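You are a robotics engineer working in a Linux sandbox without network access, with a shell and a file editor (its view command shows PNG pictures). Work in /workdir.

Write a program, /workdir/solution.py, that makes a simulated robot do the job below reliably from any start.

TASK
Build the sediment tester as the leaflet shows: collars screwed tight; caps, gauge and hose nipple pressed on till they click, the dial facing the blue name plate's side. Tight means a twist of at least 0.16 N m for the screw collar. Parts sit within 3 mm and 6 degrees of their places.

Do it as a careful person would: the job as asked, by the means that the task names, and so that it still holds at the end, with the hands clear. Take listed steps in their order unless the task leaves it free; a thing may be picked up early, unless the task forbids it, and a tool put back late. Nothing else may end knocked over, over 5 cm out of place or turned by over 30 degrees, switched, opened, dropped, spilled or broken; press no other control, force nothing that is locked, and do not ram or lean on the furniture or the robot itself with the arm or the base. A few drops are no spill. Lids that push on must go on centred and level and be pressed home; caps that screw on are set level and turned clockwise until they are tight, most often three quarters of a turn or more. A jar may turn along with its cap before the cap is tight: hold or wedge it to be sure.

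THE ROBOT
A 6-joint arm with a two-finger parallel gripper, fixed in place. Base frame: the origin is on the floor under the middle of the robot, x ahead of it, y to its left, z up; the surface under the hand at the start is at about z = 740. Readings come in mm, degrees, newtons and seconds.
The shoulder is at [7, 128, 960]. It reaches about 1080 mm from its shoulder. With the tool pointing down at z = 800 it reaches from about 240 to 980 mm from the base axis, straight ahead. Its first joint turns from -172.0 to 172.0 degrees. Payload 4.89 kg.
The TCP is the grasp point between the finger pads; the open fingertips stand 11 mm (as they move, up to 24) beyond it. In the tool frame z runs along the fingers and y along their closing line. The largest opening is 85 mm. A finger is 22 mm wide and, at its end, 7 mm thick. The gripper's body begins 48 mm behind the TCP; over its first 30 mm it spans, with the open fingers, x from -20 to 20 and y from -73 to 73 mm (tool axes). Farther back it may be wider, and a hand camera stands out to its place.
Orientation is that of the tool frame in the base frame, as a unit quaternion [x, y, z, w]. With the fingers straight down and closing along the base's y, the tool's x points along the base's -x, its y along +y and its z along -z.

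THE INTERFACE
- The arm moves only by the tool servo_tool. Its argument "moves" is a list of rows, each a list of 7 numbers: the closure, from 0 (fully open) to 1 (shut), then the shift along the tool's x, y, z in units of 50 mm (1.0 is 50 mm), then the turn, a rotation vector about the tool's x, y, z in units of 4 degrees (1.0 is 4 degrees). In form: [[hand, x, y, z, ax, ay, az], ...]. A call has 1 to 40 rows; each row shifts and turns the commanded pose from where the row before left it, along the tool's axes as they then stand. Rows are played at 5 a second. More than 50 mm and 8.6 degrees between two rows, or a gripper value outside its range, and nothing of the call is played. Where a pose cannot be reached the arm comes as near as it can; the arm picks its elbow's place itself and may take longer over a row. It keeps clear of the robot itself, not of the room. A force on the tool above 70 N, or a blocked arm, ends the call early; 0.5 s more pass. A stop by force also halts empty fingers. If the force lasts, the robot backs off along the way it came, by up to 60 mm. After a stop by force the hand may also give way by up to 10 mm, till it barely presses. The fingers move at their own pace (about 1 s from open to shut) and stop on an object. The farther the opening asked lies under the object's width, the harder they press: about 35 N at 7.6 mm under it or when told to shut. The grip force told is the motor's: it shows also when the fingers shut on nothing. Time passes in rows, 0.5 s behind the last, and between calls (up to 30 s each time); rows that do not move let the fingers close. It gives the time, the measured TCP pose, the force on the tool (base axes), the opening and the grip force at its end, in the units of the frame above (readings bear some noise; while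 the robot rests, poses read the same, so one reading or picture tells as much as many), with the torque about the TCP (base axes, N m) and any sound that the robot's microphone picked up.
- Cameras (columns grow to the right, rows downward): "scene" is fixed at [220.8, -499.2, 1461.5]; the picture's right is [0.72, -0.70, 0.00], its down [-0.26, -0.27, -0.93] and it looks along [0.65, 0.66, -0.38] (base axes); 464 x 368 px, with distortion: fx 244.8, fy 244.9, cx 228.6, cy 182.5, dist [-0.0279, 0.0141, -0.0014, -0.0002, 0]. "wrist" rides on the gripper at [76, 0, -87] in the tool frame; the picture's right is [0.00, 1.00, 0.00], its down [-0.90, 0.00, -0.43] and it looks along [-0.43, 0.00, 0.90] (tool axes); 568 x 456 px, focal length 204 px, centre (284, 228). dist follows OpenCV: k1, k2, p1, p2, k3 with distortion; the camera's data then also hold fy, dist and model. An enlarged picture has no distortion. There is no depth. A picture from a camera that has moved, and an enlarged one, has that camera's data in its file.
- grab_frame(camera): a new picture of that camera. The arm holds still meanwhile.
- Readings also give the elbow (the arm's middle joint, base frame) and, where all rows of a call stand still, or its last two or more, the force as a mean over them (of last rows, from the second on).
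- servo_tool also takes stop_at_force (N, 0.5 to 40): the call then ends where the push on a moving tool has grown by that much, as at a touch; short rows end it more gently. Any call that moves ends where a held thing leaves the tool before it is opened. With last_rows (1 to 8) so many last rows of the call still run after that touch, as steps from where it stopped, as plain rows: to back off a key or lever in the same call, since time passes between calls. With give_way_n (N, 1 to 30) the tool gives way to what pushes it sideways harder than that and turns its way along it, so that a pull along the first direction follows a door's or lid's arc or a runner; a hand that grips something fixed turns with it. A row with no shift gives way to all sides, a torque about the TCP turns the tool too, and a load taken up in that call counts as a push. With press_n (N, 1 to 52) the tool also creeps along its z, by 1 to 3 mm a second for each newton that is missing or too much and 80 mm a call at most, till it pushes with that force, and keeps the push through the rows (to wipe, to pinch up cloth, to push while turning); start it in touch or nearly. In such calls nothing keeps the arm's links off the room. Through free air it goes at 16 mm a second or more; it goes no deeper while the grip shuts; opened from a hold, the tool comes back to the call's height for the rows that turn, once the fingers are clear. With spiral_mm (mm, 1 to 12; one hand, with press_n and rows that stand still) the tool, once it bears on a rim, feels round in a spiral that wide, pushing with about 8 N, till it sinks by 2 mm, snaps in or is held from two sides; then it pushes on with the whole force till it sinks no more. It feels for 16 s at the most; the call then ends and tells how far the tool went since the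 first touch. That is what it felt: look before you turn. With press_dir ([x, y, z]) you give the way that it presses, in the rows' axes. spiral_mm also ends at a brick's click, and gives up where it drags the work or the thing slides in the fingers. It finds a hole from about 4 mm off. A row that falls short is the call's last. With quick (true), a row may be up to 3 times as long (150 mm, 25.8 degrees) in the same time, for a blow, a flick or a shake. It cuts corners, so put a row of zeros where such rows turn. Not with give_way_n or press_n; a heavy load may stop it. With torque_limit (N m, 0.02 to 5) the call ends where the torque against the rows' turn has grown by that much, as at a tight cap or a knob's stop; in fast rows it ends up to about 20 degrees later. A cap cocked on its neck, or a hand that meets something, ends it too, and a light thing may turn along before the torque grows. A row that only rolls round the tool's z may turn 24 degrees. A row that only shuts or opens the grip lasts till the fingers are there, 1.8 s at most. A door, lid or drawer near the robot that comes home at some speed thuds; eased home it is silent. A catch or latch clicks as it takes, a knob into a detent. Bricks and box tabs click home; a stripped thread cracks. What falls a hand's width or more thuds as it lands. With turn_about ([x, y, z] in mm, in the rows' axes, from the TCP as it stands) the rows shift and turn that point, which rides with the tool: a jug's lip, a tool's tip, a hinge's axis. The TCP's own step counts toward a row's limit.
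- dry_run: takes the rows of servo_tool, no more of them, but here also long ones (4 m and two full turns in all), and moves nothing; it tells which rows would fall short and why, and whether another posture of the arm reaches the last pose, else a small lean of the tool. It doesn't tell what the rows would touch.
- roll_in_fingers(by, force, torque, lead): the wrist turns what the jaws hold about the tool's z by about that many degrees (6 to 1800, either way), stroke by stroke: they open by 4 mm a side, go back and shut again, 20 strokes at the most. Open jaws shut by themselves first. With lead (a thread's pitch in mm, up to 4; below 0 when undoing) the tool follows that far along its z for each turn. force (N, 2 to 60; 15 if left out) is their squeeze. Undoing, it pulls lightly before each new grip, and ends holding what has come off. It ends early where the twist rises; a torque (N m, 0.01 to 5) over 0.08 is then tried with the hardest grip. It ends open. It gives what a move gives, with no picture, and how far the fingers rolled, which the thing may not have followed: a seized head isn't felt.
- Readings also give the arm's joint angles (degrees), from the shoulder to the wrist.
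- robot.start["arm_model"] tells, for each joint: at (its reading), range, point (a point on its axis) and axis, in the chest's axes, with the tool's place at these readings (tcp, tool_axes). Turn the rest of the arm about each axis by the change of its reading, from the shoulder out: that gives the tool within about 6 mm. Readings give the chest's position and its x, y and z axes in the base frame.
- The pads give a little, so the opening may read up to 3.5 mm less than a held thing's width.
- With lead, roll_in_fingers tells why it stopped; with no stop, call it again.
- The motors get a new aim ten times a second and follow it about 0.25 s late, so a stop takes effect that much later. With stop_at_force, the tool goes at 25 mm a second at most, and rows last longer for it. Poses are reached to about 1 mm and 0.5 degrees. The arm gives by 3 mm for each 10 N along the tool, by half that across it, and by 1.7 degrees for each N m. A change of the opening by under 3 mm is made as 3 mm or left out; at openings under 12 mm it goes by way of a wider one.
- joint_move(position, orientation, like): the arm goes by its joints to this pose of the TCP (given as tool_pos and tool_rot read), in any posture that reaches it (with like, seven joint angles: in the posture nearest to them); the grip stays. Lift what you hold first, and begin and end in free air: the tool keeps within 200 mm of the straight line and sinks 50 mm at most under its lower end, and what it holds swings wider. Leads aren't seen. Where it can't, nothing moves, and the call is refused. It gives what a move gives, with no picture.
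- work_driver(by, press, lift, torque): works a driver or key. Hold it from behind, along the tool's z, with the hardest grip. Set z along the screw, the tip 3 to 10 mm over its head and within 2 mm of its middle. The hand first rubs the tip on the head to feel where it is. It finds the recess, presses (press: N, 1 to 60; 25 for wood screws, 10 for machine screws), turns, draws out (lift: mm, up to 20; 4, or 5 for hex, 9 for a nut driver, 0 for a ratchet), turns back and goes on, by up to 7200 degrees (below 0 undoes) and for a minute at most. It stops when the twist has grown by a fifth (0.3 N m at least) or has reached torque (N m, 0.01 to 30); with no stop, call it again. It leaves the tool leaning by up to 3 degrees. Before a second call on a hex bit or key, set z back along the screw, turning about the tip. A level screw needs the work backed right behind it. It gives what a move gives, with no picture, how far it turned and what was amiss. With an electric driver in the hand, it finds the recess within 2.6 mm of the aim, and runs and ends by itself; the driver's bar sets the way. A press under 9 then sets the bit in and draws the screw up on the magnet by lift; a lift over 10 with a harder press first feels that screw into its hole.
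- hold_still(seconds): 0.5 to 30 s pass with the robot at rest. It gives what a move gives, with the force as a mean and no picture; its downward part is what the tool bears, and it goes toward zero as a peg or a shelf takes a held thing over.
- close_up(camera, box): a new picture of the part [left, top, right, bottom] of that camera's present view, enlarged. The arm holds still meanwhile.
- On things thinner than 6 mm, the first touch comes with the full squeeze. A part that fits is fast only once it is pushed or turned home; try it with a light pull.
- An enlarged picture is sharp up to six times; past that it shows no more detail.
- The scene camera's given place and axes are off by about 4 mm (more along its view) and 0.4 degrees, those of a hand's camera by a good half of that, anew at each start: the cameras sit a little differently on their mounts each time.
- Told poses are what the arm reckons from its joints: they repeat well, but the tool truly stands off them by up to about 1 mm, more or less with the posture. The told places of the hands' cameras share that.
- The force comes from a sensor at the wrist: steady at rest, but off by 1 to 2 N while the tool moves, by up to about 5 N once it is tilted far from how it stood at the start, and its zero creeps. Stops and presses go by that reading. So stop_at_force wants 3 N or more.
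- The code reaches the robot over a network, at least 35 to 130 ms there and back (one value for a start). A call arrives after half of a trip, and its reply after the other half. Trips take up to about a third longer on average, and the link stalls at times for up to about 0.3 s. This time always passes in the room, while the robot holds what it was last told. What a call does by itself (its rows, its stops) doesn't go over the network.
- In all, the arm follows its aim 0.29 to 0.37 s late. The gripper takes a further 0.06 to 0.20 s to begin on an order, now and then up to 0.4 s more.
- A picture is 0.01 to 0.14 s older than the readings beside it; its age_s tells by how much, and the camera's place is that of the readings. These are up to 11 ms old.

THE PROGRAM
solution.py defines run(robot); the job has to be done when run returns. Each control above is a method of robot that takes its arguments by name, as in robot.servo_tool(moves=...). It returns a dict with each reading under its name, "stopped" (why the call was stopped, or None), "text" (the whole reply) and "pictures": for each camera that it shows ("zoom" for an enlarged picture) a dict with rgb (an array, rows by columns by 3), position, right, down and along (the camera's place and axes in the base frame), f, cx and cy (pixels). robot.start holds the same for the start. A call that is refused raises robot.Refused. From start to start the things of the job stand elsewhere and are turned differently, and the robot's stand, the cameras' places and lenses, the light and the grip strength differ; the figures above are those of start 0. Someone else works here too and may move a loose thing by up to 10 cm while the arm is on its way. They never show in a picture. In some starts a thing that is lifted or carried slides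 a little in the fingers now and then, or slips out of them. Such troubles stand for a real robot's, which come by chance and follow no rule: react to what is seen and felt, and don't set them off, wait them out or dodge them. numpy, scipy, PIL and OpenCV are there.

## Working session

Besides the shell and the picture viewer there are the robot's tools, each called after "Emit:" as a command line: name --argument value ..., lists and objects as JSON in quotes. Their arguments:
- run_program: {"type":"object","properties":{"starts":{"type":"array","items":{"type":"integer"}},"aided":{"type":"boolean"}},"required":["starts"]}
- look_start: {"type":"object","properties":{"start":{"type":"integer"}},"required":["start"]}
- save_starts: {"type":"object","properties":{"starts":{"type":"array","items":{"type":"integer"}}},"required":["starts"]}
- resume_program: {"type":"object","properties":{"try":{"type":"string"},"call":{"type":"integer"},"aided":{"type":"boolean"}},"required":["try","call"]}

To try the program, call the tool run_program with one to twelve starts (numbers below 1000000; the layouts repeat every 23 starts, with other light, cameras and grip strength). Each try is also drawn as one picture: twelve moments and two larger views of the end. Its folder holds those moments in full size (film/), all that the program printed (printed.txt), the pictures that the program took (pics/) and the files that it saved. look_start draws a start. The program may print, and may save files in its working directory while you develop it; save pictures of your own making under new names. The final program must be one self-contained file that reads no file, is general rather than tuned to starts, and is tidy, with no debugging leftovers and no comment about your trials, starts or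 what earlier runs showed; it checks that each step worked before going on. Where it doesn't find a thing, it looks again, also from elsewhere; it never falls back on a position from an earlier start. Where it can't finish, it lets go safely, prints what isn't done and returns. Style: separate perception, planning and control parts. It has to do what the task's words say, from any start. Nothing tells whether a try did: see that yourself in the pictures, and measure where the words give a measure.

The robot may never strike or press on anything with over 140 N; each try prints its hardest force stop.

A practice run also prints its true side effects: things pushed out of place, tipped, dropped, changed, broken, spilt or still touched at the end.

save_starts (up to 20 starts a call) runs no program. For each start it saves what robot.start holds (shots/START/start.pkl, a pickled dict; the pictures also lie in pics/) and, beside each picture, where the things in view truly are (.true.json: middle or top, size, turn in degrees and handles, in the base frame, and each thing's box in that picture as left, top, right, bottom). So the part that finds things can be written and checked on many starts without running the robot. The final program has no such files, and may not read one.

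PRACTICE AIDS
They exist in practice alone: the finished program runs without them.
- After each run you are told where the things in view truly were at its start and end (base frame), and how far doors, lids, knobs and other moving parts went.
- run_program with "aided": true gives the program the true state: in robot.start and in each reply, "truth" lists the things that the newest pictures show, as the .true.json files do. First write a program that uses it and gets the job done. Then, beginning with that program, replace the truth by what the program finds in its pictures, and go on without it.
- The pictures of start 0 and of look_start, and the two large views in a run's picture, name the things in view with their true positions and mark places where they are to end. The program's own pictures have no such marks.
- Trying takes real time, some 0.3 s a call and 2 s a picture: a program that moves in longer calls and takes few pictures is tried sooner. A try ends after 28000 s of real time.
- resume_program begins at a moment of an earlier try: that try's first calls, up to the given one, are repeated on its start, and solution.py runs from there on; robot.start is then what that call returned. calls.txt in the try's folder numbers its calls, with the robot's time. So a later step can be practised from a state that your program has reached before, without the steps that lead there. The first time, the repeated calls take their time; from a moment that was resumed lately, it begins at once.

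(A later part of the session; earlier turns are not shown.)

```bash
cd /workdir && cat src/15*.py src/40*.py
```

```text
def fingertip(opening):
    """How far the fingertips stand beyond the TCP."""
    return float(np.interp(opening, (0, 18.3, 32.4, 42.3, 56.4, 64.5, 85.2), (23.8, 23.9, 23.0, 21.8, 19.4, 17.5, 10.5)))


def hand_boxes(opening):
    """The gripper as boxes (low corner, high corner) in the tool frame."""
    tip, half = fingertip(opening), opening / 2
    finger = [((-11, half, tip - 38), (11, half + 7.5, tip)),
              ((-12, half + 6, tip - 22), (12, half + 12, tip - 9)),
              ((-14, half + 6, tip - 50), (14, half + 19, tip - 22)),
              ((-20, half + 2, tip - 58), (20, half + 22, tip - 39)),
              ((-20, min(half, 0.5 * half + 6), -55), (20, 0.45 * half + 54, tip - 54))]
    boxes = [((-20, -0.3 * half - 60, -85), (20, 0.3 * half + 60, -PALM))]
    for (x0, y0, z0), (x1, y1, z1) in finger:
        boxes += [((x0, y0, z0), (x1, y1, z1)), ((x0, -y1, z0), (x1, -y0, z1))]
    return np.array(boxes, float)


PALM, EYE = 47.6, np.array([76.0, 0.0, -87.0])
WRIST_BOXES = np.array([((-42, -42, -290), (42, 42, -75)), ((-54, -25, -112), (-30, 25, -73)),
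                        ((40, -14, -118), (92, 14, -70))], float)


@functools.lru_cache(maxsize=None)
def hand_skin(opening, spacing):
    """Points on the hand with its camera, closest together at the fingertips."""
    points = []
    for low, high in np.concatenate([hand_boxes(opening), WRIST_BOXES]):
        counts = np.ceil((high - low) / (spacing * (1 if high[2] > 0 else 2 if high[2] > -60 else 4))).astype(int)
        grid = np.indices(counts + 1).reshape(3, -1).T
        points.append(low + (high - low) * grid[((grid == 0) | (grid == counts)).any(1)] / counts)
    return np.vstack(points)


# =============================================================================
# Planning
# =============================================================================

class Linkage:
    """The arm's shape: a swivel, two long links in one plane and a wrist that is set off from that plane."""

    ROLL_LIMIT, LEAN_LIMIT = 168.0, 62.0

    def __init__(self, start):
        model = start["arm_model"]
        base, shoulder, _, elbow, knuckle, bend, flange = np.array(model["point"], float)
        side, bend_axis = np.array(model["axis"], float)[[1, 5]]
        wrist = bend + bend_axis * ((flange - bend) @ bend_axis)
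        self.base = base + start["chest position"]
        self.reach = norm(np.cross(elbow - shoulder, side)) + norm(np.cross(knuckle - elbow, side)) - 9
        self.offset, self.link, self.hand = (bend - base) @ side, norm(wrist - bend), norm(model["tcp"] - wrist)

    def posture(self, tools):
        """For tool poses: the last joint's roll, the span of the long links, and the middles of the wrist's housings."""
        x, z = tools[..., :3, 0], tools[..., :3, 2]
        wrist = tools[..., :3, 3] - self.hand * z
        dx, dy, _ = np.moveaxis(wrist - self.base, -1, 0)
        swivel = np.arctan2(dy, dx) - np.arcsin(self.offset / np.maximum(np.hypot(dx, dy), self.offset))
        side = np.stack([-np.sin(swivel), np.cos(swivel), 0 * swivel], -1)
        back = unit(np.cross(side, z))
        knuckle = wrist + self.link * back
        forearm_end = knuckle - self.offset * side
        roll = np.degrees(np.arctan2((np.cross(back, x) * z).sum(-1), (back * x).sum(-1)))
        return roll, np.linalg.norm(forearm_end - self.base, axis=-1), np.stack([knuckle, forearm_end], -2)

    def roll(self, tool):
        return float(self.posture(tool)[0])

    def rolled(self, tool, roll):
        """The tool, turned about its z till the last joint has this angle."""
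        return tool @ turn(Z, roll - self.roll(tool))

    def within_reach(self, tool):
        """The tool, drawn in toward the base as far as the arm needs."""
        for _ in range(4):
            excess = self.posture(tool)[1] - self.reach
            if excess > 0:
                tool = shifted(tool, 1.1 * excess * unit(flat(self.base - tool[:3, 3])))
        return tool

    def strain(self, tools):
        """How awkward tool poses are for the arm; infinite where it cannot take them."""
        roll, span, _ = self.posture(tools)
        lean = np.degrees(np.arccos(np.clip(-tools[..., 2, 2], -1, 1)))
        cost = (lean / 28) ** 2 + 0.5 * (roll / self.ROLL_LIMIT) ** 2 + (np.maximum(span - self.reach + 40, 0) / 28) ** 2
        able = (span < self.reach) & (span > 0.3 * self.reach) & (np.abs(roll) < self.ROLL_LIMIT) & (lean < self.LEAN_LIMIT)
        return np.where(able, cost, np.inf)


class Room:
    """What the hand has to keep clear of: the bench, the things on it, and whatever stands beyond them.

    Beyond the ground between the robot and the known things, the hand keeps inside a bowl that widens upward.
    """

    CELL, CELLS, FAR = 6.0, 440, 30.0
    BOWL_SLOPE, BOWL_DEPTH, HOUSING = 0.55, 290.0, 62.0

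    def __init__(self, linkage, bench, things, without=None):
        self.linkage, self.bench = linkage, bench
        self.blocks = [block for thing in things if thing is not without for block in thing.blocks]
        ground = np.zeros((self.CELLS, self.CELLS), np.uint8)
        for thing in things:
            hull = cv2.convexHull(self.cells(np.vstack([carry(thing.pose, thing.kind.model.skin), linkage.base])))
            cv2.fillConvexPoly(ground, hull, 1)
            cv2.polylines(ground, [hull], True, 1, int((30 if thing.kind in FIXTURES or thing.seat else 90) / self.CELL))
        ground = cv2.morphologyEx(ground, cv2.MORPH_CLOSE, cv2.getStructuringElement(cv2.MORPH_ELLIPSE, (21, 21)))
        beyond = np.minimum(cv2.distanceTransform(1 - ground, cv2.DIST_L2, 5), self.CELLS) * self.CELL
        self.bowl = np.minimum(beyond / self.BOWL_SLOPE, self.BOWL_DEPTH) + bench

    def cells(self, points):
        return np.clip(np.round(points[..., :2] / self.CELL) + self.CELLS // 2, 0, self.CELLS - 1).astype(np.int32)

    def gaps(self, points, floor, far):
        """The least distance to a floor or a thing for each set of points (sets by points by 3), up to far."""
        gaps = np.minimum((points[..., 2] - floor).min(1), far)
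        low, high = points.min((0, 1)), points.max((0, 1))
        for block in self.blocks:
            middle, size = block.pose[:3, 3], block.extent + far
            if (middle + size > low).all() and (middle - size < high).all():
                near = np.nonzero((np.abs(points - middle) < size).all(-1))
                np.minimum.at(gaps, near[0], block.distance(points[near]))
        return gaps

    def clearance(self, tools, opening, load=None, spacing=4.0):
        """The least distance to anything for each tool pose; load are the tool-frame points of what is held."""
        tools = np.asarray(tools)
        skin = hand_skin(int(round(opening)), spacing)
        skin = skin if load is None else np.vstack([skin, load])
        points = skin @ tools[:, :3, :3].transpose(0, 2, 1) + tools[:, None, :3, 3]
        cells = self.cells(points)
        housings = self.gaps(self.linkage.posture(tools)[2], self.bench, self.FAR + self.HOUSING) - self.HOUSING
        return np.minimum(self.gaps(points, self.bowl[cells[..., 1], cells[..., 0]], self.FAR), housings)

    def route(self, start, goal, opening, load=None):
        """Poses that lead from start to goal, over whatever lies between."""
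        linkage = self.linkage
        rolls = linkage.roll(start), linkage.roll(goal)
        count = int(max(norm(goal[:3, 3] - start[:3, 3]) / 40, abs(rolls[1] - rolls[0]) / 7.5,
                        norm(rotation_between(start, goal)) / 7.5)) + 1
        polar = np.array([(bearing(p), norm(p[:2]), p[2]) for p in (start[:3, 3] - linkage.base, goal[:3, 3] - linkage.base)])
        line = []
        for share in np.linspace(0, 1, count + 1):
            angle, radius, height = (1 - share, share) @ polar
            tool = with_axis(linkage.base + radius * heading(angle) + height * Z, (1 - share) * start[:3, 2] + share * goal[:3, 2])
            line.append(linkage.rolled(tool, np.interp(share, (0, 1), rolls)))
        ends = self.clearance([start, goal], opening, load, 8.0)
        best, best_slack = None, -np.inf
        for height in np.arange(min(start[2, 3], goal[2, 3]), self.bench + self.BOWL_DEPTH + 80, 20):
            raised = [linkage.within_reach(shifted(pose, max(height - pose[2, 3], 0) * Z)) for pose in line]
            path = [start] + raised + [goal]
            checks = np.array([a + share * (b - a) for a, b in zip(path, path[1:])
                               for share in np.linspace(0, 1, int(norm(b[:3, 3] - a[:3, 3]) / 20) + 2)[1:]])
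            wanted = np.full(len(checks), 22.0)
            for end, gap in zip((start, goal), ends):
                turned = np.linalg.norm(checks[:, :3, :3] - end[:3, :3], axis=(1, 2))
                away = np.linalg.norm(checks[:, :2, 3] - end[:2, 3], axis=1) + 50 * turned
                wanted = np.minimum(wanted, min(gap, 10) - 1 + 0.6 * away)
            slack = (self.clearance(checks, opening, load, 8.0) - wanted).min()
            if slack > best_slack:
                best, best_slack = path, slack
            if slack >= 0:
                break
        return [b for a, b in zip(best, best[1:]) if np.abs(b - a).max() > 1e-3] or [goal]

    def hidden(self, eyes, point):
        """For each eye, the share of a small level patch round the point that things hide from it."""
        patch = point + 14 * np.array([heading(a) for a in range(0, 360, 60)])
        lines = patch[:, None] + np.arange(20, 150, 8)[:, None] * unit(eyes[:, None] - patch)[:, :, None]
        return (self.gaps(np.concatenate(lines), self.bench, 1.0) < 0).reshape(len(eyes), -1).mean(1)

    def viewpoint(self, tools, costs, point, near, besides=None):
        """Of the tool poses, the free one that sees a point best and is handiest coming from the pose near; or None.

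        besides is an eye that has seen the point already, and is kept away from.
        """
        eyes, linkage = tools[:, :3, 3] + tools[:, :3, :3] @ EYE, self.linkage
        costs = costs + linkage.strain(tools) + np.abs(linkage.posture(tools)[0] - linkage.roll(near)) / 60
        costs += 12 * self.hidden(eyes, point)
        if besides is not None:
            costs += [max(35 - angle_between(eye - point, besides - point), 0) / 3 for eye in eyes]
        for index in np.argsort(costs):
            if np.isfinite(costs[index]) and self.clearance(tools[[index]], 85, spacing=8.0)[0] > 15:
                return tools[index]
        return None


class Holds:
    """The ways to hold a kind of part: its poses in the tool frame, with the grips and costs of these holds."""

    def __init__(self, kind):
        self.kind = kind
        self.grips, tools, costs = zip(*((grip, *tool) for grip in kind.grips for tool in grip.tools()))
        self.inverses, self.poses, self.costs = np.array(tools), np.linalg.inv(tools), np.array(costs)
        if kind is GAUGE:
            # Only its stem shows how a gauge lies in the fingers, so holds that hide it from the camera cost more.
            eyes = self.inverses[:, :3, 3] + self.inverses[:, :3, :3] @ EYE
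            self.costs += 2 * CASE.contains(np.linspace(-3 * Z, eyes, 50)).any(0)

    def fits_hand(self, index):
        """Whether the part stays off all but the finger pads."""
        skin = carry(self.inverses[index], hand_skin(int(round(self.grips[index].width)) + 3, 4.0))
        return all(block.distance(skin).min() > 0.3 for block in self.kind.blocks)


holds_of = functools.lru_cache(maxsize=None)(Holds)


class Places:
    """Poses in which a part may be left, with their costs. It comes down into them from rise mm above.

    seat is the seat that they lie at, if any; final tells whether the part is to stay there.
    """

    def __init__(self, poses, costs, rise, seat=None, final=False):
        self.poses, self.costs, self.rise, self.seat, self.final = np.array(poses), np.array(costs, float), rise, seat, final


class Stop:
    """A tool pose at which a part is taken or left, with the opening to use there and its cost."""

    def __init__(self, tool, opening, cost):
        self.tool, self.opening, self.cost = tool, opening, cost


class Transfer:
    """A plan to move a thing: its pose in the tool frame, the grip, and the stops where it is taken and left."""

    def __init__(self, thing, places, held, grip, take, leave, cost):
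        self.thing, self.places, self.held, self.grip = thing, places, held, grip
        self.take, self.leave, self.cost = take, leave, cost


STAND_OFF, LIFT, HOVER = 50.0, 25.0, 14.0


def backed(tool, distance=STAND_OFF):
    return tool @ frame((0, 0, -distance))


def stop_costs(linkage, tools, rise):
    """How awkward tool poses are, with the way up from them; a camera below the hand sees badly."""
    strain = np.maximum(linkage.strain(tools), linkage.strain(tools + frame(rise * Z) - np.eye(4)))
    return strain + 4 * np.maximum(-tools[..., 2, 0], 0)


def best_stop(room, tools, costs, width, rise, ceiling):
    """The cheapest of the tool poses where the open hand can come and go and the shut one can rise."""
    order = [i for i in np.argsort(costs) if costs[i] < ceiling]
    best, tries = None, 6
    for index, rough in zip(order, room.clearance(tools[order], width + 4, spacing=12.0) if order else []):
        tool = tools[index]
        if rough < 0.8 or costs[index] + 3 / min(rough, 10) >= ceiling or not tries:
            continue
        tries -= best is not None
        shut = room.clearance([shifted(tool, up * Z) for up in (0, rise / 3, 2 * rise / 3, rise)], width).min()
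        for play in (14, 9, 5) if shut > 0.8 else ():
            gap = min(shut, room.clearance([backed(tool, back) for back in (0, 15, 32, STAND_OFF)], width + play).min())
            cost = costs[index] + 3 / min(gap, 10) + 5 / play if gap > 0.8 else np.inf
            if cost < ceiling:
                best, ceiling = Stop(tool, width + play, cost), cost
            if gap >= min(shut, 10):
                break
    return best


def plan_leave(room, held, width, places, ceiling=40.0):
    """The cheapest stop at which a part that is held so can be left in one of the places; or None."""
    tools = places.poses @ inverse(held)
    return best_stop(room, tools, stop_costs(room.linkage, tools, places.rise) + places.costs, width, places.rise, ceiling)


def plan_transfer(room, thing, places, tried=(), ceiling=25.0):
    """The cheapest way to bring a thing into one of the places, shunning tool poses that were tried; or None."""
    holds, linkage = holds_of(thing.kind), room.linkage
    starts = thing.pose @ thing.kind.spins
    steep = -np.cos(np.radians(linkage.LEAN_LIMIT))
    usable = np.nonzero(((starts[:, 2, :3] @ holds.inverses[:, :3, 2].T).min(0) < steep)
                        & ((places.poses[:, 2, :3] @ holds.inverses[:, :3, 2].T).min(0) < steep))[0]
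    takes = starts @ holds.inverses[usable, None]
    take_costs = stop_costs(linkage, takes, LIFT)
    for tool in tried:
        if norm(tool[:3, 3] - thing.middle) < 60:
            take_costs += 2 * (np.linalg.norm((takes - tool) * [20, 20, 20, 1], axis=(2, 3)) < 12)
    leave_costs = (stop_costs(linkage, places.poses @ holds.inverses[usable, None], places.rise) + places.costs).min(1)
    least = 3 / 10 + 5 / 14
    bounds = holds.costs[usable] + take_costs.min(1) + leave_costs + 2 * least
    best, tries = None, 12
    for i in np.argsort(bounds):
        index, width = usable[i], holds.grips[usable[i]].width
        if bounds[i] >= ceiling - 0.3 or not tries:
            break
        left = ceiling - holds.costs[index]
        take = best_stop(room, takes[i], take_costs[i], width, LIFT, left - leave_costs[i] - least)
        if take and holds.fits_hand(index):
            tries -= best is not None
            leave = plan_leave(room, holds.poses[index], width, places, left - take.cost)
            if leave:
                ceiling = holds.costs[index] + take.cost + leave.cost
                best = Transfer(thing, places, holds.poses[index], holds.grips[index], take, leave, ceiling)
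    return best


class Planner:
    """Chooses the next move toward filling a seat."""

    def __init__(self, scene, linkage):
        self.scene, self.linkage, self.tried = scene, linkage, []

    def room(self, without=None):
        return Room(self.linkage, self.scene.bench, self.scene.things, without)

    @staticmethod
    def seat_places(seat):
        """The seat itself; a gauge may go in somewhat askew, as it is turned true before it is pressed home."""
        angles = np.array([0, -10, 10, -20, 20]) if seat.kind is GAUGE else np.arange(0, 360, 15)
        costs = np.abs(angles) / 10 * (seat.kind is GAUGE)
        return Places([seat.release @ turn(Z, angle) for angle in angles], costs, seat.fitting.clear + HOVER, seat, True)

    def port_places(self, seat, thing):
        """The port with the gauge facing wrong, in those ways from which it can be taken again and set right."""
        room, final = self.room(thing), self.seat_places(seat)
        poses = [seat.pose @ turn(Z, angle) for angle in range(45, 360, 45)]
        onward = [(pose, plan_transfer(room, Thing(GAUGE, pose), final)) for pose in poses]
        onward = [(pose, transfer.cost) for pose, transfer in onward if transfer]
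        return Places(*zip(*onward), final.rise, seat) if onward else None

    def bench_places(self, thing, most_tilt):
        """Free spots of the bench, with the part as upright as it will lie and its head toward the robot."""
        scene, base = self.scene, self.linkage.base
        rests = [rest for rest in thing.kind.rests if angle_between(rest[:3, 2], Z) < most_tilt]
        others = [block for other in scene.things if other is not thing for block in other.blocks]
        spots = np.array([(x, y, scene.bench) for x, y, _ in scene.bare]).reshape(-1, 3)
        gaps = np.min([block.distance(spots + 10 * Z) for block in others], 0)
        costs = (np.linalg.norm(spots - thing.middle, axis=1) / 200 + np.abs(np.linalg.norm(spots - base, axis=1) - 650) / 100
                 + 150 / np.clip(gaps, 1, 150))
        chosen = []
        for i in np.argsort(costs):
            if len(chosen) < 3 and gaps[i] > 60 and all(norm(spots[i] - spots[j]) > 70 for j in chosen):
                chosen.append(i)
        poses, pose_costs = [], []
        for i, rest, yaw in itertools.product(chosen, rests, range(0, 360, 20)):
            pose = turn(Z, yaw) @ rest
            pose = shifted(pose, spots[i] - flat(carry(pose, thing.kind.model.middle)))
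            cost = costs[i] - costs[chosen[0]] + angle_between(pose[:3, 2], Z) / 30 + 2 * pose[:3, 2] @ unit(flat(spots[i] - base))
            poses += list(pose @ thing.kind.spins[::2])
            pose_costs += [cost + 2] * len(thing.kind.spins[::2])
        return Places(poses, pose_costs, LIFT) if poses else None

    def next_transfer(self, seat):
        """A move of a loose part into the seat, or else to where it can be taken better; or None."""
        loose = sorted(self.scene.loose(seat.kind), key=lambda thing: norm(thing.middle - seat.pose[:3, 3]))
        stages = [lambda thing: self.seat_places(seat), lambda thing: seat.kind is GAUGE and self.port_places(seat, thing),
                  lambda thing: self.bench_places(thing, thing.tilt - 30), lambda thing: self.bench_places(thing, thing.tilt + 30)]
        for stage, thing in itertools.product(stages, loose):
            places = stage(thing)
            transfer = places and plan_transfer(self.room(thing), thing, places, self.tried)
            if transfer:
                return transfer
        return None
```

```bash
cd /workdir && cat src/50*.py src/60*.py
```

```text
# =============================================================================
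# Control
# =============================================================================

class Trouble(Exception):
    """A step did not work out."""


class OutOfReach(Trouble):
    """The arm cannot take a pose."""


class Arm:
    """Moves the tool along paths given in the base frame and keeps the latest readings."""

    def __init__(self, robot):
        self.robot = robot
        self.closure, self.clicks = 0.0, 0
        self.note(robot.start)
        self.aim = self.pose.copy()

    def note(self, reply):
        self.reply = reply
        self.pose = frame(reply["tool_pos"], Rotation.from_quat(reply["tool_rot"]).as_matrix())
        self.opening, self.squeeze = float(reply["grip_width"]), float(reply["finger_force"])
        self.force = np.array(reply.get("mean force", reply["wrist_force"]), float)
        self.twist = -float(np.dot(reply["wrist_torque"], self.pose[:3, 2]))
        self.clicks += any(sound in reply["text"].lower() for sound in ("heard: snap", "heard: click"))
        return reply

    @property
    def position(self):
        return self.pose[:3, 3]

    @property
    def holds(self):
        """Whether the fingers have met something on their way to the opening asked."""
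        return self.squeeze > 0.8 and self.opening > 3

    def rows_along(self, path, step, swing):
        """Rows that lead through the path's poses, each with the aim that it leaves."""
        rows, aim = [], self.aim
        for goal in path:
            start, spin = aim, rotation_between(aim, goal)
            count = max(1, int(np.ceil(max(norm(goal[:3, 3] - start[:3, 3]) / step, norm(spin) / swing) - 1e-6)))
            for i in range(1, count + 1):
                next_pose = blend(start, goal, i / count)
                shift = np.round(carry(inverse(aim), next_pose[:3, 3]), 1)
                spin = np.round(rotation_between(aim, next_pose), 1)
                aim = aim @ frame(shift, Rotation.from_rotvec(spin, degrees=True).as_matrix())
                rows.append(([self.closure, *map(float, shift / 50), *map(float, spin / 4)], aim))
        return rows

    def follow(self, path, step=40.0, swing=7.5, rest=1, **options):
        """Goes through the poses, step mm and swing degrees a row at most. Returns whether it got to the end."""
        rows = self.rows_along(path, step, swing)
        rows += [([self.closure] + [0.0] * 6, rows[-1][1])] * rest
        for first in range(0, len(rows), 40):
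            batch = rows[first:first + 40]
            reply = self.note(self.robot.servo_tool(moves=[row for row, _ in batch], **options))
            self.aim = batch[-1][1]
            short = bool(reply["stopped"]) or "out of reach" in reply["text"]
            if short or "press_n" in options:
                self.aim = self.pose.copy()
                return not short
        return True

    def ask_opening(self, opening):
        """Sets the opening that the fingers go to during the next move."""
        self.closure = float(np.clip(1 - opening / 85.0, 0, 1))

    def grip(self, opening):
        self.ask_opening(opening)
        self.note(self.robot.servo_tool(moves=[[self.closure] + [0.0] * 6] * 2))

    def rest(self, seconds=0.5):
        self.note(self.robot.hold_still(seconds=seconds))

    def settle(self, goal, point, tolerance=0.2):
        """Sets the tool down on its goal again and again till the tool-frame point lies right sideways."""
        misses = []
        for attempt in range(14):
            miss = carry(self.pose, point) - carry(goal, point)
            if norm(miss[:2]) < tolerance * (1 + 0.08 * attempt) and abs(miss[2]) < 0.8:
                return
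            misses.append(carry(self.pose, point) - carry(self.aim, point))
            aim = shifted(goal, -np.sum(misses, 0) / (len(misses) + 0.5))
            if not self.follow([shifted(aim, 2 * heading(137 * attempt) + 2 * Z), aim], rest=0):
                return

    def touch(self, shift, force=4.0, step=1.2):
        """Moves slowly by the shift. Returns whether something stopped the tool on the way."""
        return not self.follow([shifted(self.aim, shift)], step=step, stop_at_force=force)


class Camera:
    """The wrist camera, with the error of its told pose taken out."""

    def __init__(self, robot, arm):
        self.robot, self.arm = robot, arm
        picture = robot.start["pictures"]["wrist"]
        self.f, self.centre = picture["f"], np.array([picture["cx"], picture["cy"]])
        self.size = np.array(picture["rgb"].shape[1::-1], float)
        self.mount = inverse(arm.pose) @ self.told_pose(picture)
        self.sightings = 1
        self.error = np.eye(4)

    @staticmethod
    def told_pose(picture):
        axes = np.column_stack([picture["right"], picture["down"], picture["along"]])
        return frame(picture["position"], Rotation.from_matrix(axes).as_matrix())

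    def view(self, point=None, width=None):
        """A new picture: the whole view, or one enlarged to show so many mm around a point."""
        if point is None:
            picture = self.robot.grab_frame(camera="wrist")["pictures"]["wrist"]
        else:
            local = carry(inverse(self.arm.pose @ self.mount @ self.error), point)
            depth = max(local[2], 20.0)
            off_axis = np.hypot(1, norm(local[:2]) / depth)
            half = self.size / 2 / np.clip(self.size[1] * depth / (self.f * width * off_axis), 1, 6)
            middle = np.clip(self.centre + self.f * local[:2] / depth, half, self.size - half)
            box = [float(c) for c in (*(middle - half), *(middle + half))]
            picture = self.robot.close_up(camera="wrist", box=box)["pictures"]["zoom"]
        told = self.told_pose(picture)
        self.sightings += 1
        self.mount = blend(self.mount, inverse(self.arm.pose) @ told, 1 / self.sightings)
        pose = placed(told, (told[:3, 3] + carry(self.arm.pose, self.mount[:3, 3])) / 2)
        return View(picture["rgb"], pose @ self.error, picture["f"], picture["cx"], picture["cy"],
                    pose @ inverse(self.mount), self.arm.opening)

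    def facing(self, tool, point, distance, slant):
        """The tool, shifted to have a point so far from the camera, slant degrees from its z toward the fingers."""
        sight = np.array([-np.sin(np.radians(slant)), 0, np.cos(np.radians(slant))])
        return placed(tool, point - tool[:3, :3] @ (self.mount[:3, 3] + distance * sight))


class Pilot:
    """Takes the hand, with what it carries, round the things on the bench."""

    def __init__(self, robot, scene):
        self.scene, self.linkage = scene, Linkage(robot.start)
        self.arm = Arm(robot)
        self.camera = Camera(robot, self.arm)
        self.carried, self.held = None, None

    @property
    def load(self):
        return None if self.carried is None else carry(self.held, self.carried.kind.model.skin[::5])

    def room(self, without=None):
        return Room(self.linkage, self.scene.bench, self.scene.things, without or self.carried)

    def check_hold(self):
        if self.carried is not None and not self.arm.holds:
            raise Trouble("it is not in the fingers")

    def move(self, path, **options):
        """Follows a path that has to be free."""
        arrived = self.arm.follow(path, **options)
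        self.check_hold()
        if self.arm.reply["stopped"]:
            raise Trouble("a move ended early (%s)" % self.arm.reply["stopped"])
        if not arrived:
            raise OutOfReach("the arm does not get there")

    def go(self, tool, opening=None):
        """Takes the tool through free air to a pose, with the fingers going to an opening on the way."""
        arm = self.arm
        if opening is not None:
            arm.ask_opening(opening)
        self.move(self.room().route(arm.aim, tool, max(arm.opening, opening or 0), self.load), rest=2)
        if norm(arm.position - tool[:3, 3]) > 1.3 or norm(rotation_between(arm.pose, tool)) > 0.9:
            arm.aim = arm.pose.copy()

    def reach(self, tool):
        """Takes the open hand to a pose, if one is given. Returns whether it got there."""
        try:
            if tool is not None:
                self.go(tool, 85)
        except OutOfReach:
            return False
        return tool is not None

    def go_to_see(self, point, distances, slants, tools=None, besides=None):
        """Brings the camera to see a point, the hand turned like one of the tools. Returns whether it could.

        The first distances and slants are preferred; besides is an eye to keep away from.
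        """
        outward = bearing(point - self.linkage.base)
        tools = tools or [tool_down(point, outward, lean) @ turn(Z, roll) for lean in (0, 30) for roll in range(0, 360, 15)]
        poses, costs = zip(*((self.camera.facing(tool, point, distance, slant), i + j) for tool in tools
                             for (i, distance), (j, slant) in itertools.product(enumerate(distances), enumerate(slants))))
        return self.reach(self.room().viewpoint(np.array(poses), np.array(costs), point, self.arm.aim, besides))


# =============================================================================
# The job
# =============================================================================

class Surveyor:
    """Takes the camera round the bench and keeps the scene up to date.

    clutter are spots that turned out to be nothing, upsets the points where parts were lost. Once it is wary,
    parts may lie in any pose, and each find is checked from two sides.
    """

    HEIGHT, LOW, FIELD = 415.0, 340.0, 640.0
    HINTED, PLAIN = 0.35, 0.44
    FAINT, DOUBTFUL, LIKELY, CERTAIN = 0.15, 0.25, 0.3, 0.55

    def __init__(self, pilot):
        self.pilot, self.camera, self.scene = pilot, pilot.camera, pilot.scene
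        self.clutter, self.upsets, self.blanks, self.wary = [], [], [], False

    def overview(self, point, height=HEIGHT):
        """A picture of the bench around a point, or None where the arm cannot get."""
        point = np.array([point[0], point[1], self.scene.bench])
        tools = [tool_down(point, bearing(point - self.pilot.linkage.base) + yaw) for yaw in (-15, 0, 15)]
        for slant in (10, 18, 26, 34):
            if self.pilot.go_to_see(point, [height / np.cos(np.radians(slant))], [slant], tools):
                return self.camera.view(point, self.FIELD * height / self.HEIGHT)
        return None

    def find_fixtures(self):
        """Sweeps over the bench, from the middle outward, till both boards and the manifold are found."""
        base, scene = self.pilot.linkage.base, self.scene
        scene.things = []
        for radius, swing in itertools.product((700, 520), (0, 22, 44, -22, 66, -44, 88)):
            view = self.overview(base + radius * heading(swing))
            for guess in find_fixtures(view, scene, self.HINTED) if view else []:
                view = self.overview(guess.middle)
                for thing in find_fixtures(view, scene, self.PLAIN) if view else []:
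                    if norm(thing.middle - guess.middle) < 50:
                        scene.add(thing)
                        scene.grey = bench_grey(view) if scene.grey is None or thing.kind is MANIFOLD else scene.grey
            if not scene.missing(FIXTURES):
                return
        raise Trouble("cannot find the " + " or the ".join(kind.name for kind in scene.missing(FIXTURES)))

    def check_fixture(self, view, fixture):
        """Notes where a board or the manifold stands now."""
        found, merit = find_fixture(view, fixture.kind, self.scene)
        if merit > self.PLAIN:
            pose = max((found.pose @ turn(Z, yaw) for yaw in range(0, 360, 90)), key=lambda way: way[:3, 0] @ fixture.pose[:3, 0])
            if norm((pose - fixture.pose)[:2] * [120, 0, 0, 1]) > 6:
                self.scene.move_fixture(fixture, pose)
        if not self.scene.seats or fixture.kind in BOARDS:
            level = placed(fixture.pose, [*fixture.pose[:2, 3], self.scene.bench])
            fixture.pose = fit_model([view], fixture.kind.model, level, LEVEL_FIT, reach=6).pose

    def next_spot(self, view, hue, tried, changed=False):
        """The most promising point of an overview for an unknown part of this hue; or None."""
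        best, best_merit = None, 0.0
        for merit, pixel, spot_hue in find_spots(view, self.scene, changed):
            point = view.at_height(pixel, self.scene.bench + 20)
            merit *= 0.4 ** sum(norm(point - other) < 20 for other in self.clutter)
            if (spot_hue == hue and merit > best_merit and norm(pixel - view.size / 2) < 0.45 * view.size[1]
                    and all(norm(point - other) > 15 for other in tried)):
                best, best_merit = point, merit
        return best

    def guesses(self, view, point, kinds):
        """The missing parts of these kinds that a close picture may show about a point; as (merit, thing), best first."""
        ray, kinds = (view.eye, point - view.eye), self.scene.missing(kinds)
        finds = [find for propped in range(1 + self.wary) for find in identify(view, ray, kinds, self.scene, bool(propped))]
        finds.sort(key=lambda find: -find[0])
        return [find for find in finds if find[0] > max(self.DOUBTFUL, 0.6 * finds[0][0])]

    def confirm(self, first, finds):
        """Looks at a find from a second side. Notes and returns the part that explains both pictures, if one does."""
        scene, things = self.scene, [thing for _, thing in finds]
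        point = things[0].middle
        if not self.pilot.go_to_see(point, (230, 280, 330), (25, 10), besides=first.eye):
            return None
        second = self.camera.view(point, 130)
        finds = cross_check(things, first, second, scene)
        if all(merit < self.CERTAIN for merit, _ in finds):
            kinds = [kind for kind in PARTS if kind.hue == things[0].kind.hue]
            finds += cross_check([thing for _, thing in self.guesses(second, point, kinds)], second, first, scene)
        merit, thing = max(finds, key=lambda find: find[0], default=(0, None))
        if merit < self.LIKELY:
            return None
        scene.add(thing)
        return thing

    def search(self, view, changed=False):
        """Enlarges the spots of an overview one by one, then checks the finds that leave a doubt."""
        scene, doubtful = self.scene, []
        for hue in (*HUES, None):
            kinds, tried, misses = [kind for kind in PARTS if kind.hue == hue], [], 0
            while scene.missing(kinds) and misses < (2 if hue else 4):
                point = self.next_spot(view, hue, tried, changed)
                if point is None:
                    break
                tried.append(point)
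                close_view = self.camera.view(point, 130)
                finds = self.guesses(close_view, point, kinds)
                if not finds:
                    self.clutter.append(point)
                    misses += 1
                elif self.wary or finds[0][0] < self.CERTAIN or finds[0][1].kind is GAUGE:
                    scene.things.append(finds[0][1])
                    doubtful.append((point, close_view, finds))
                else:
                    scene.add(finds[0][1])
        scene.bare = np.vstack([scene.bare, find_bare_bench(view, scene)])
        for point, close_view, finds in doubtful:
            scene.things.remove(finds[0][1])
            if not self.confirm(close_view, finds):
                self.clutter.append(point)

    def scan(self, point, height=HEIGHT):
        """Looks around a point: at a fixture that stands there, and for missing parts."""
        view = self.overview(point, height)
        if view is not None:
            for fixture in self.scene.of(*FIXTURES):
                if norm(fixture.pose[:2, 3] - point[:2]) < 20:
                    self.check_fixture(view, fixture)
            self.search(view)

    def photograph_manifold(self):
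        """Takes pictures of the bare manifold from both sides, against which a part that falls on it will show."""
        manifold, self.blanks = self.scene.of(MANIFOLD)[0], []
        for side in (-90, 90):
            tools = [tool_down(manifold.middle, bearing(manifold.pose[:3, 0]) + side + swing) for swing in (-15, 0, 15)]
            if self.pilot.go_to_see(manifold.middle, [self.HEIGHT], (16, 22), tools):
                self.blanks.append((self.camera.view(manifold.middle, 520), manifold.pose))

    def scan_manifold(self):
        manifold = self.scene.of(MANIFOLD)[0]
        for blank, pose in self.blanks:
            motion = manifold.pose @ inverse(pose)
            if self.scene.missing() and self.pilot.reach(motion @ blank.tool):
                view = self.camera.view(manifold.middle, 520)
                self.search(view, changes(view, blank, motion, self.scene.bench + 20))

    def study(self, point):
        """Looks closely for a missing part at a point, or on whatever lies below it."""
        scene = self.scene
        point = np.array([*point[:2], 10 + max(height for height, _ in scene.tops((point, -Z), scene.things))])
        if self.pilot.go_to_see(point, (230, 280, 330), (0, 12, 24)):
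            view = self.camera.view(point, 130)
            finds = self.guesses(view, point, PARTS)
            thing = finds and self.confirm(view, finds)
            if thing:
                thing.trusted = norm(flat(thing.middle - point)) < 3

    def find_perched_pad(self, point):
        """A pad that lies in its place on the board, near a point; or None."""
        scene, view, tried = self.scene, self.overview(point), []
        for _ in range(8 if view else 0):
            tried.append(self.next_spot(view, None, tried))
            if tried[-1] is None:
                break
            for merit, thing in self.guesses(self.camera.view(tried[-1], 130), tried[-1], [PAD, SUPPORT])[:1]:
                if merit > self.CERTAIN and thing.kind is PAD and scene.is_perched(thing):
                    return thing
        return None

    def calibrate(self):
        """Finds the error of the camera's told pose, and the bench's height, from views all round a pad."""
        pilot, scene = self.pilot, self.scene
        for attempt in range(5):
            pad = self.find_perched_pad(scene.of(PAD_BOARD)[0].middle + 30 * attempt * heading(120 * attempt))
            if pad is None:
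                continue
            outward, views = bearing(pad.middle - pilot.linkage.base), []
            for yaw, lean, slant in ((0, 25, 28), (0, -25, 25), (-90, 0, 0), (-90, 0, 36), (0, 0, 0), (80, 0, 36), (80, 0, 0)):
                tools = [tool_down(pad.middle, outward + yaw + swing, lean) for swing in (-15, 0, 15)]
                if pilot.go_to_see(pad.middle, [175], [slant], tools):
                    views.append(self.camera.view(pad.middle, 65))
            error, pose, misfit = camera_error(views, PAD.model, pad.pose)
            bench = pose[2, 3] - PAD.perch - BOARD_TOP
            if misfit < 1.5 and abs(bench - scene.bench) < 6:
                self.camera.error, scene.bench = self.camera.error @ error, bench
                return
        raise Trouble("cannot calibrate the camera on a pad")

    def find_parts(self, kinds=PARTS):
        """Looks over the boards and the manifold, then in ever wider rings, till no part of these kinds is missing."""
        scene = self.scene
        for reach, height in ((0, self.HEIGHT), (150, self.LOW), (280, self.HEIGHT)):
            for kind, side in itertools.product(FIXTURES, (0, 90, 180, 270) if reach else (0,)):
                if scene.missing(kinds):
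                    self.scan(carry(scene.of(kind)[0].pose, reach * heading(side)), height)
            if self.wary and not reach:
                self.scan_manifold()
        self.wary |= bool(scene.missing(kinds))

    def sight(self, thing):
        """Looks from where the hand is whether a loose part still lies about there, and notes its pose."""
        scene, view = self.scene, self.camera.view(thing.middle, 130)
        neighbours = scene.near(thing.middle, [thing])
        spread = np.minimum(freedom(thing), (4, 4, 0.5, 1.5, 1.5, 2 if thing.propped else 8))
        found = Thing(thing.kind, refit(view, thing, neighbours, 5, spread))
        if likeness(view, found, neighbours, scene.grey) > self.LIKELY:
            thing.pose = found.pose
        elif not thing.trusted:
            self.lose(thing)
            raise Trouble("it is no longer where it was")

    def lose(self, thing):
        """Notes that a part has to be found again, about where it was last."""
        self.scene.things.remove(thing)
        if thing.seat:
            thing.seat.vacate()
        self.upsets.append(thing.middle)
        self.wary = True

    def find_again(self):
        """Looks for lost parts where they were lost, then all round there."""
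        scene = self.scene
        while self.upsets:
            point = self.upsets.pop()
            nearest = min(scene.of(*FIXTURES), key=lambda fixture: fixture.blocks[0].distance(point))
            steps = [(self.study, point), (self.scan, nearest.middle), (self.scan, point, self.LOW)]
            steps += [(self.scan_manifold,)] * (nearest.kind is MANIFOLD)
            steps += [(self.scan, point + 130 * heading(side), self.LOW) for side in (0, 120, 240)]
            known = len(scene.of(*PARTS))
            for step, *arguments in steps:
                if scene.missing() and len(scene.of(*PARTS)) == known:
                    step(*arguments)
        scene.note_seated()

    def survey(self):
        self.find_fixtures()
        self.calibrate()
        self.scan(self.scene.of(MANIFOLD)[0].middle)
        self.photograph_manifold()
        self.scene.seats = seats_on(self.scene.of(MANIFOLD)[0])
        self.find_parts()
```

```bash
cd /workdir && cat src/70*.py
```

```text
SQUEEZE = 14.0


class Handler:
    """Takes parts up and sets them down."""

    SEEN, BORNE_OUT, SLACK = 0.25, 0.35, 4.0

    def __init__(self, pilot, planner, surveyor):
        self.pilot, self.planner, self.surveyor = pilot, planner, surveyor
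        self.arm, self.camera, self.scene = pilot.arm, pilot.camera, pilot.scene
        self.transfer = None

    def approach(self, tool):
        """Brings the fingers in along their own line, feeling for anything in the way."""
        self.pilot.move([backed(tool, 35), backed(tool, 7)], step=5, rest=0, stop_at_force=7)
        self.pilot.move([tool], step=2, stop_at_force=5)

    def withdraw(self, opening):
        self.arm.grip(opening)
        self.pilot.carried = None
        self.pilot.move([backed(self.arm.aim, 12), backed(self.arm.aim)], step=13, rest=2)

    def nip(self, thing, width):
        """Catches a flat pad with the fingers' corners on the top that it lies on. Returns its pose in the tool frame."""
        arm = self.arm
        for under in (2, 2.6, 1.5) * 2:
            arm.grip(width + 4.5)
            arm.touch(-7 * Z, 3, step=0.6)
            arm.grip(width - under)
            held = inverse(arm.pose) @ thing.pose
            arm.follow([shifted(arm.aim, 4 * Z)], step=1)
            if arm.squeeze > 1.5:
                break
        return held

    def take(self, transfer):
        """Takes a part up as planned. Returns False if it lies otherwise than the plan supposed."""
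        pilot, arm, thing, width = self.pilot, self.arm, transfer.thing, transfer.grip.width
        planned, thing.pose = transfer.take.tool, transfer.take.tool @ transfer.held
        self.planner.tried.append(planned)
        pilot.go(backed(planned), transfer.take.opening)
        self.surveyor.sight(thing)
        tool = thing.pose @ inverse(transfer.held)
        gap = pilot.room(thing).clearance([tool], transfer.take.opening)[0]
        if norm(tool[:3, 3] - planned[:3, 3]) > 4 or norm(rotation_between(tool, planned)) > 6 or gap < 0.3:
            self.planner.tried.pop()
            return False
        self.approach(tool)
        if isinstance(transfer.grip, Nip):
            pilot.held = self.nip(thing, width)
        else:
            arm.grip(width - (3 if thing.kind is PAD else SQUEEZE))
            pilot.held = inverse(arm.pose) @ thing.pose
        if not arm.holds or abs(arm.opening + 1 - width) > 4:
            self.surveyor.lose(thing)
            raise Trouble("the fingers do not close on it")
        pilot.carried, self.transfer, thing.propped, thing.trusted = thing, transfer, False, False
        pilot.move([shifted(arm.aim, LIFT * Z)], step=7, rest=0)
        return True

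    def fit_base(self, seat, views, reach):
        """The pose of what a seat's part goes onto, and how well the first of the views bears it out."""
        base = seat.base
        company = [thing for thing in seat.stack.values() if thing is not base and base.kind is SUPPORT]
        neighbours = self.scene.near(base.top, [base, *company, self.pilot.carried, *self.scene.of(MANIFOLD)])
        return find_standing(views, base, blockers_of(neighbours), reach, 2.0 if seat.kind is COLLAR else 0.5, company)

    def look_at_base(self, seat, tool):
        """Fixes the pose of what a seat's part goes onto, if possible with the hand turned as tool is. Returns the view."""
        base, site = seat.base, seat.site
        for tools in ([tool], None):
            if self.pilot.go_to_see(base.top, (160, 200, 250), (20, 8), tools):
                view = self.camera.view(base.top, 75)
                pose, merit = self.fit_base(seat, [view], 6)
                if merit > self.BORNE_OUT:
                    base.pose = pose
                    if seat.kind is COLLAR and norm(pose[:2, 3] - site.pose[:2, 3]) > 1.5:
                        site.pose = placed(site.pose, [*pose[:2, 3], site.pose[2, 3]])
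                    return view
        if base.seat and base is list(seat.stack.values())[-1]:
            self.surveyor.lose(base)
        self.surveyor.scan(self.scene.of(MANIFOLD)[0].middle)
        raise Trouble("cannot make out the %s" % base.kind.name)

    def hover(self, goal, base_view):
        """Brings the held part over its goal and looks how it lies in the fingers. Returns the goal as it then is."""
        pilot, places, kind = self.pilot, self.transfer.places, self.pilot.carried.kind
        seat = places.seat
        for _ in range(4):
            goal = placed(goal, seat.release[:3, 3]) if seat else goal
            pilot.go(shifted(goal @ inverse(pilot.held), places.rise * Z))
            view = self.camera.view(carry(self.arm.pose @ pilot.held, kind.model.middle) - 10 * Z, kind.model.span + 45)
            before, (held, merit) = pilot.held, find_in_hand(view, kind, pilot.held)
            pilot.held = held if merit > self.SEEN else before
            if norm(pilot.held[:3, 3] - before[:3, 3]) < 3 and norm(rotation_between(pilot.held, before)) < 4:
                if seat:
                    view.hiders = [(kind.model, view.tool @ pilot.held)]
                    seat.base.pose = self.fit_base(seat, [base_view, view], 1)[0]
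                return placed(goal, seat.release[:3, 3]) if seat else goal
            stop = plan_leave(pilot.room(), pilot.held, self.transfer.grip.width, places)
            if stop is None:
                break
            goal, self.transfer.leave = stop.tool @ pilot.held, stop
        raise Trouble("it has slid too far in the fingers")

    def lower(self, goal, entry, drift):
        """Lets the held part down by feel, drifting sideways. Returns whether it came to rest at about its goal."""
        pilot, arm = self.pilot, self.arm
        above = shifted(goal, (entry + 2) * Z) @ inverse(pilot.held)
        pilot.move([above], step=5, rest=0, stop_at_force=7)
        arm.settle(above, pilot.held[:3, 3])
        touched = arm.touch(drift - (entry + 11) * Z)
        pilot.check_hold()
        if not touched:
            raise Trouble("there is nothing under it")
        return carry(arm.pose, pilot.held[:3, 3])[2] - goal[2, 3] < self.SLACK

    def leave(self, base_view):
        """Sets the held part down as planned and lets go."""
        pilot, arm, transfer = self.pilot, self.arm, self.transfer
        thing, seat, goal = transfer.thing, transfer.places.seat, transfer.leave.tool @ transfer.held
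        for attempt in range(7):
            goal = self.hover(goal, base_view)
            aim = shifted(goal, 0.07 * (attempt + 8) * (attempt > 1) * heading(137 * attempt))
            drift = flat(seat.site.pose[:3, 3] - goal[:3, 3]) if seat and seat.kind is COLLAR else np.zeros(3)
            if self.lower(aim, seat.fitting.entry if seat else 4, drift):
                thing.pose = arm.pose @ pilot.held
                if thing.kind is PAD:
                    arm.grip(transfer.grip.width + 1.5)
                return self.withdraw(transfer.leave.opening)
            height = (goal @ inverse(pilot.held))[2, 3] + transfer.places.rise
            pilot.move([placed(arm.aim, [*arm.aim[:2, 3], height])], step=8, rest=0)
        raise Trouble("it does not go down into its place")

    def move(self, transfer):
        """Carries out a transfer. Returns False if it has to be planned anew."""
        seat = transfer.places.seat
        base_view = seat and self.look_at_base(seat, transfer.leave.tool)
        if not self.take(transfer):
            return False
        self.leave(base_view)
        return True

    def put_back(self):
        """Sets the held part down where it was taken."""
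        pilot, arm, thing, home = self.pilot, self.arm, self.pilot.carried, self.transfer.take
        arm.follow([shifted(arm.aim, LIFT * Z)], step=7)
        pilot.go(shifted(home.tool, LIFT * Z))
        arm.touch(-(LIFT + 2) * Z)
        thing.pose = arm.pose @ pilot.held
        self.surveyor.lose(thing)
        self.withdraw(home.opening)

    def free_hand(self):
        """After a step has failed: puts back a part that is still held, or notes that it has slipped; and backs away."""
        pilot, arm, thing = self.pilot, self.arm, self.pilot.carried
        arm.rest(1.0)
        if thing is not None and arm.holds:
            return self.put_back()
        if thing is not None:
            thing.pose, pilot.carried = arm.pose @ pilot.held, None
            self.surveyor.lose(thing)
        if arm.holds:
            arm.grip(arm.opening + 8)
        room = pilot.room()
        if room.clearance([arm.aim], arm.opening)[0] < 20 or thing is not None:
            ways = [backed(arm.aim), shifted(arm.aim, STAND_OFF * Z)]
            gaps = room.clearance([blend(arm.aim, way, 0.3) for way in ways], arm.opening)
            arm.follow([ways[int(np.argmax(gaps))]], step=13, stop_at_force=15)


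class Assembler:
    """Fills the seats one after another, checking each step and trying again where one fails."""

    TRIES = 16

    def __init__(self, robot):
        self.scene = Scene()
        self.pilot = Pilot(robot, self.scene)
        self.arm, self.camera = self.pilot.arm, self.pilot.camera
        self.surveyor, self.planner = Surveyor(self.pilot), Planner(self.scene, self.pilot.linkage)
        self.handler = Handler(self.pilot, self.planner, self.surveyor)
        self.troubled = False

    def inspect(self, seat):
        """Looks from where the hand is how a seat's part sits; if it is gone or askew, it has to be found again."""
        scene, part = self.scene, seat.part
        view, neighbours = self.camera.view(part.middle, part.kind.model.span + 35), scene.near(part.middle, [part])
        blockers = blockers_of([thing for thing in neighbours if thing.kind is not MANIFOLD])
        part.pose = find_standing([view], part, blockers, 3, 0.7 if part.kind is PAD else 2.0)[0]
        if likeness(view, part, neighbours, scene.grey) < Surveyor.FAINT or not seat.holds(part):
            self.surveyor.lose(part)
            raise Trouble("it does not sit in its place")

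    def move_part(self, seat):
        """Moves a loose part into the seat, or else to where it can be taken better."""
        transfer = self.planner.next_transfer(seat)
        if transfer is None:
            for thing in self.scene.loose(seat.kind):
                self.surveyor.lose(thing)
            raise Trouble("none lies where it can be taken")
        if not self.handler.move(transfer):
            return
        if transfer.places.final:
            seat.fill(transfer.thing)
            if seat.kind is PAD:
                seat.part.pose = seat.pose
            self.inspect(seat)
        elif not transfer.places.seat:
            self.surveyor.lose(transfer.thing)

    def upright_tool(self, thing, point, opening, yaws=range(0, 360, 15)):
        """The handiest tool pose that has the fingertips straight down at a point on a fitted part."""
        tools = np.array([tool_down(point + fingertip(opening) * Z, yaw) for yaw in yaws])
        stop = best_stop(self.pilot.room(thing), tools, stop_costs(self.pilot.linkage, tools, STAND_OFF), opening, LIFT, 25)
        if stop is None:
            raise Trouble("there is no room for the hand")
        return stop.tool

    def centre_pad(self, seat):
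        """Draws a pad that lies on its support's rim into the recess, with a light touch of the shut fingers."""
        pilot, arm, pad = self.pilot, self.arm, seat.part
        for _ in range(3):
            miss = flat(seat.pose[:3, 3] - pad.pose[:3, 3])
            if norm(miss) < 1.0:
                return
            tool = self.upright_tool(pad, pad.top, 0)
            pilot.go(backed(tool, 25), 0)
            pilot.move([backed(tool, 5)], step=6)
            arm.touch(-9 * Z, 3, step=0.6)
            arm.follow([shifted(arm.aim, miss + 0.3 * unit(miss))], step=0.5)
            pilot.move([backed(arm.aim, 4), backed(arm.aim, 70)], step=13, rest=2)
            self.inspect(seat)

    def tighten(self, seat):
        """Screws a collar down stroke by stroke, then by small steps till the twist shows that it is tight."""
        pilot, arm, collar = self.pilot, self.arm, seat.part
        width, opening = 55.5, 63.0
        axis = seat.site.pose[:2, 3]
        for stroke in range(7):
            tool = tool_down([*axis, collar.top[2] - 5.5 + fingertip(width)], 0)
            tool = pilot.linkage.rolled(tool, -150)
            if stroke:
                roll = pilot.linkage.roll(arm.aim)
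                pilot.move([pilot.linkage.rolled(tool, angle) for angle in np.linspace(roll, -150, 5)], swing=7.5)
            else:
                pilot.go(backed(tool), opening)
                self.handler.approach(tool)
            arm.grip(width - SQUEEZE)
            if not arm.holds:
                raise Trouble("the fingers miss the collar")
            height, running = arm.position[2], True
            while running and pilot.linkage.roll(arm.pose) < 100:
                running = arm.follow([arm.aim @ turn(Z, 60)], swing=8, press_n=5, torque_limit=0.25)
            while not running and arm.twist < 0.28 and pilot.linkage.roll(arm.pose) < 160:
                arm.follow([arm.aim @ turn(Z, 3)], swing=3)
            twist = arm.twist
            collar.pose = shifted(collar.pose, (arm.position[2] - height) * Z)
            arm.grip(opening)
            arm.aim = arm.pose.copy()
            if twist >= 0.28:
                pilot.move([backed(arm.aim, 70)], step=13, rest=2)
                self.inspect(seat)
                if collar.pose[2, 3] > seat.pose[2, 3] - 4:
                    raise Trouble("it binds before it is down")
                seat.base.pose = placed(seat.site.pose, [*axis, seat.base.pose[2, 3]])
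                return
        raise Trouble("it does not get tight")

    def check_dial(self, seat):
        """Looks at the gauge in its port from the front or the back; if it faces away, it counts as loose again."""
        gauge = seat.part
        tools = [tool_down(gauge.middle, bearing(gauge.pose[:3, 1]) + yaw) for yaw in (-25, 0, 25, 155, 180, 205)]
        if self.pilot.go_to_see(gauge.middle, (220, 270), (35, 28), tools):
            if shows_wrong_face(self.camera.view(gauge.middle, 110), gauge, blockers_of(self.scene.near(gauge.middle, [gauge]))):
                gauge.pose = gauge.pose @ turn(Z, 180)
                seat.vacate()
                raise Trouble("its dial faces the wrong way")

    def turn_true(self, seat):
        """Takes the gauge by its faces and turns it in its port till the dial faces the name plate's side."""
        pilot, arm, gauge = self.pilot, self.arm, seat.part
        yaw = bearing(gauge.pose[:3, 0])
        tool = self.upright_tool(gauge, carry(gauge.pose, 27 * Z), 18, [yaw, yaw + 180])
        pilot.go(backed(tool), 30)
        self.handler.approach(tool)
        arm.grip(18 - SQUEEZE)
        if not arm.holds:
            raise Trouble("the fingers miss the gauge")
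        upright = with_axis(gauge.pose[:3, 3], Z, gauge.pose[:3, 0])
        gauge.pose = placed(seat.pose, [*seat.pose[:2, 3], gauge.pose[2, 3]])
        arm.follow([gauge.pose @ inverse(upright) @ tool], swing=3, stop_at_force=20)
        self.handler.withdraw(30)

    def press_home(self, seat):
        """Pushes a part down with the shut fingers till it clicks, and feels how high it then stands."""
        pilot, arm, part = self.pilot, self.arm, seat.part
        top = np.array([*part.top[:2], seat.pose[2, 3] + part.kind.top])
        yaws = bearing(seat.pose[:3, 0]) + np.arange(0, 360, 180 if part.kind is GAUGE else 15)
        tool = self.upright_tool(part, top, 0, yaws)
        pilot.go(backed(tool, 25), 0)
        clicks = arm.clicks
        for force in (26, 38):
            pilot.move([backed(tool, 7)], step=6)
            arm.touch(-30 * Z, force)
            pilot.move([backed(tool, 4)], step=4)
            arm.touch(-9 * Z, 3, step=0.6)
            proud = arm.position[2] - tool[2, 3]
            if arm.clicks > clicks or proud < 0.7:
                pilot.move([backed(tool)], step=13, rest=2)
                part.pose = placed(part.pose, seat.pose[:3, 3])
                return self.inspect(seat)
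        raise Trouble("it does not click")

    def fasten(self, seat):
        if seat.kind is PAD:
            self.centre_pad(seat)
        if seat.kind is COLLAR:
            self.tighten(seat)
        if seat.kind is GAUGE:
            self.check_dial(seat)
            self.turn_true(seat)
        if seat.kind in PUSH_FITS:
            self.press_home(seat)
        if seat.kind is GAUGE and angle_between(seat.part.pose[:3, 0], seat.pose[:3, 0]) > 4:
            raise Trouble("its dial looks to the side")

    def fill(self, seat):
        """One more go at a seat."""
        self.surveyor.find_again()
        if seat.part is None and not self.scene.loose(seat.kind):
            self.surveyor.find_parts([seat.kind])
            self.scene.note_seated()
            if seat.part is None and not self.scene.loose(seat.kind):
                seat.tries += self.TRIES // 3
                raise Trouble("cannot find one")
        if seat.part is None:
            self.move_part(seat)
        if seat.part is not None:
            self.fasten(seat)
            seat.done = True

    def rise(self):
        """Takes the hand straight up, well clear of everything."""
        top = placed(self.arm.aim, [*self.arm.position[:2], self.scene.bench + 330])
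        self.arm.follow([self.pilot.linkage.within_reach(top)], step=25)

    def prepare(self):
        self.rise()
        self.surveyor.survey()

    def attempt(self, name, step, *arguments):
        """Does a step, first getting the hand free if the last one has failed."""
        try:
            if self.troubled:
                self.handler.free_hand()
            self.troubled = False
            step(*arguments)
        except (Trouble, self.arm.robot.Refused) as trouble:
            print("%s: %s" % (name, trouble))
            self.troubled = True

    def build(self):
        """Works through the seats till all are filled or one of them fails again and again."""
        for _ in range(3):
            if not self.scene.seats:
                self.attempt("survey", self.prepare)
        while self.scene.open_seats and self.scene.open_seats[0].tries < self.TRIES:
            seat = self.scene.open_seats[0]
            seat.tries += 1
            self.attempt(seat.kind.name, self.fill, seat)

    def finish(self):
        """Leaves the hand empty and clear of the tester."""
        self.attempt("backing away", self.rise)
        if self.arm.holds:
            self.arm.grip(self.arm.opening + 12)


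def run(robot):
    assembler = Assembler(robot)
    assembler.build()
    assembler.finish()
    scene = assembler.scene
    left = [seat.kind.name for seat in scene.open_seats] if scene.seats else [kind.name for kind in PARTS]
    print("Not fitted: %s." % ", ".join(left) if left else "The tester is built.")
```

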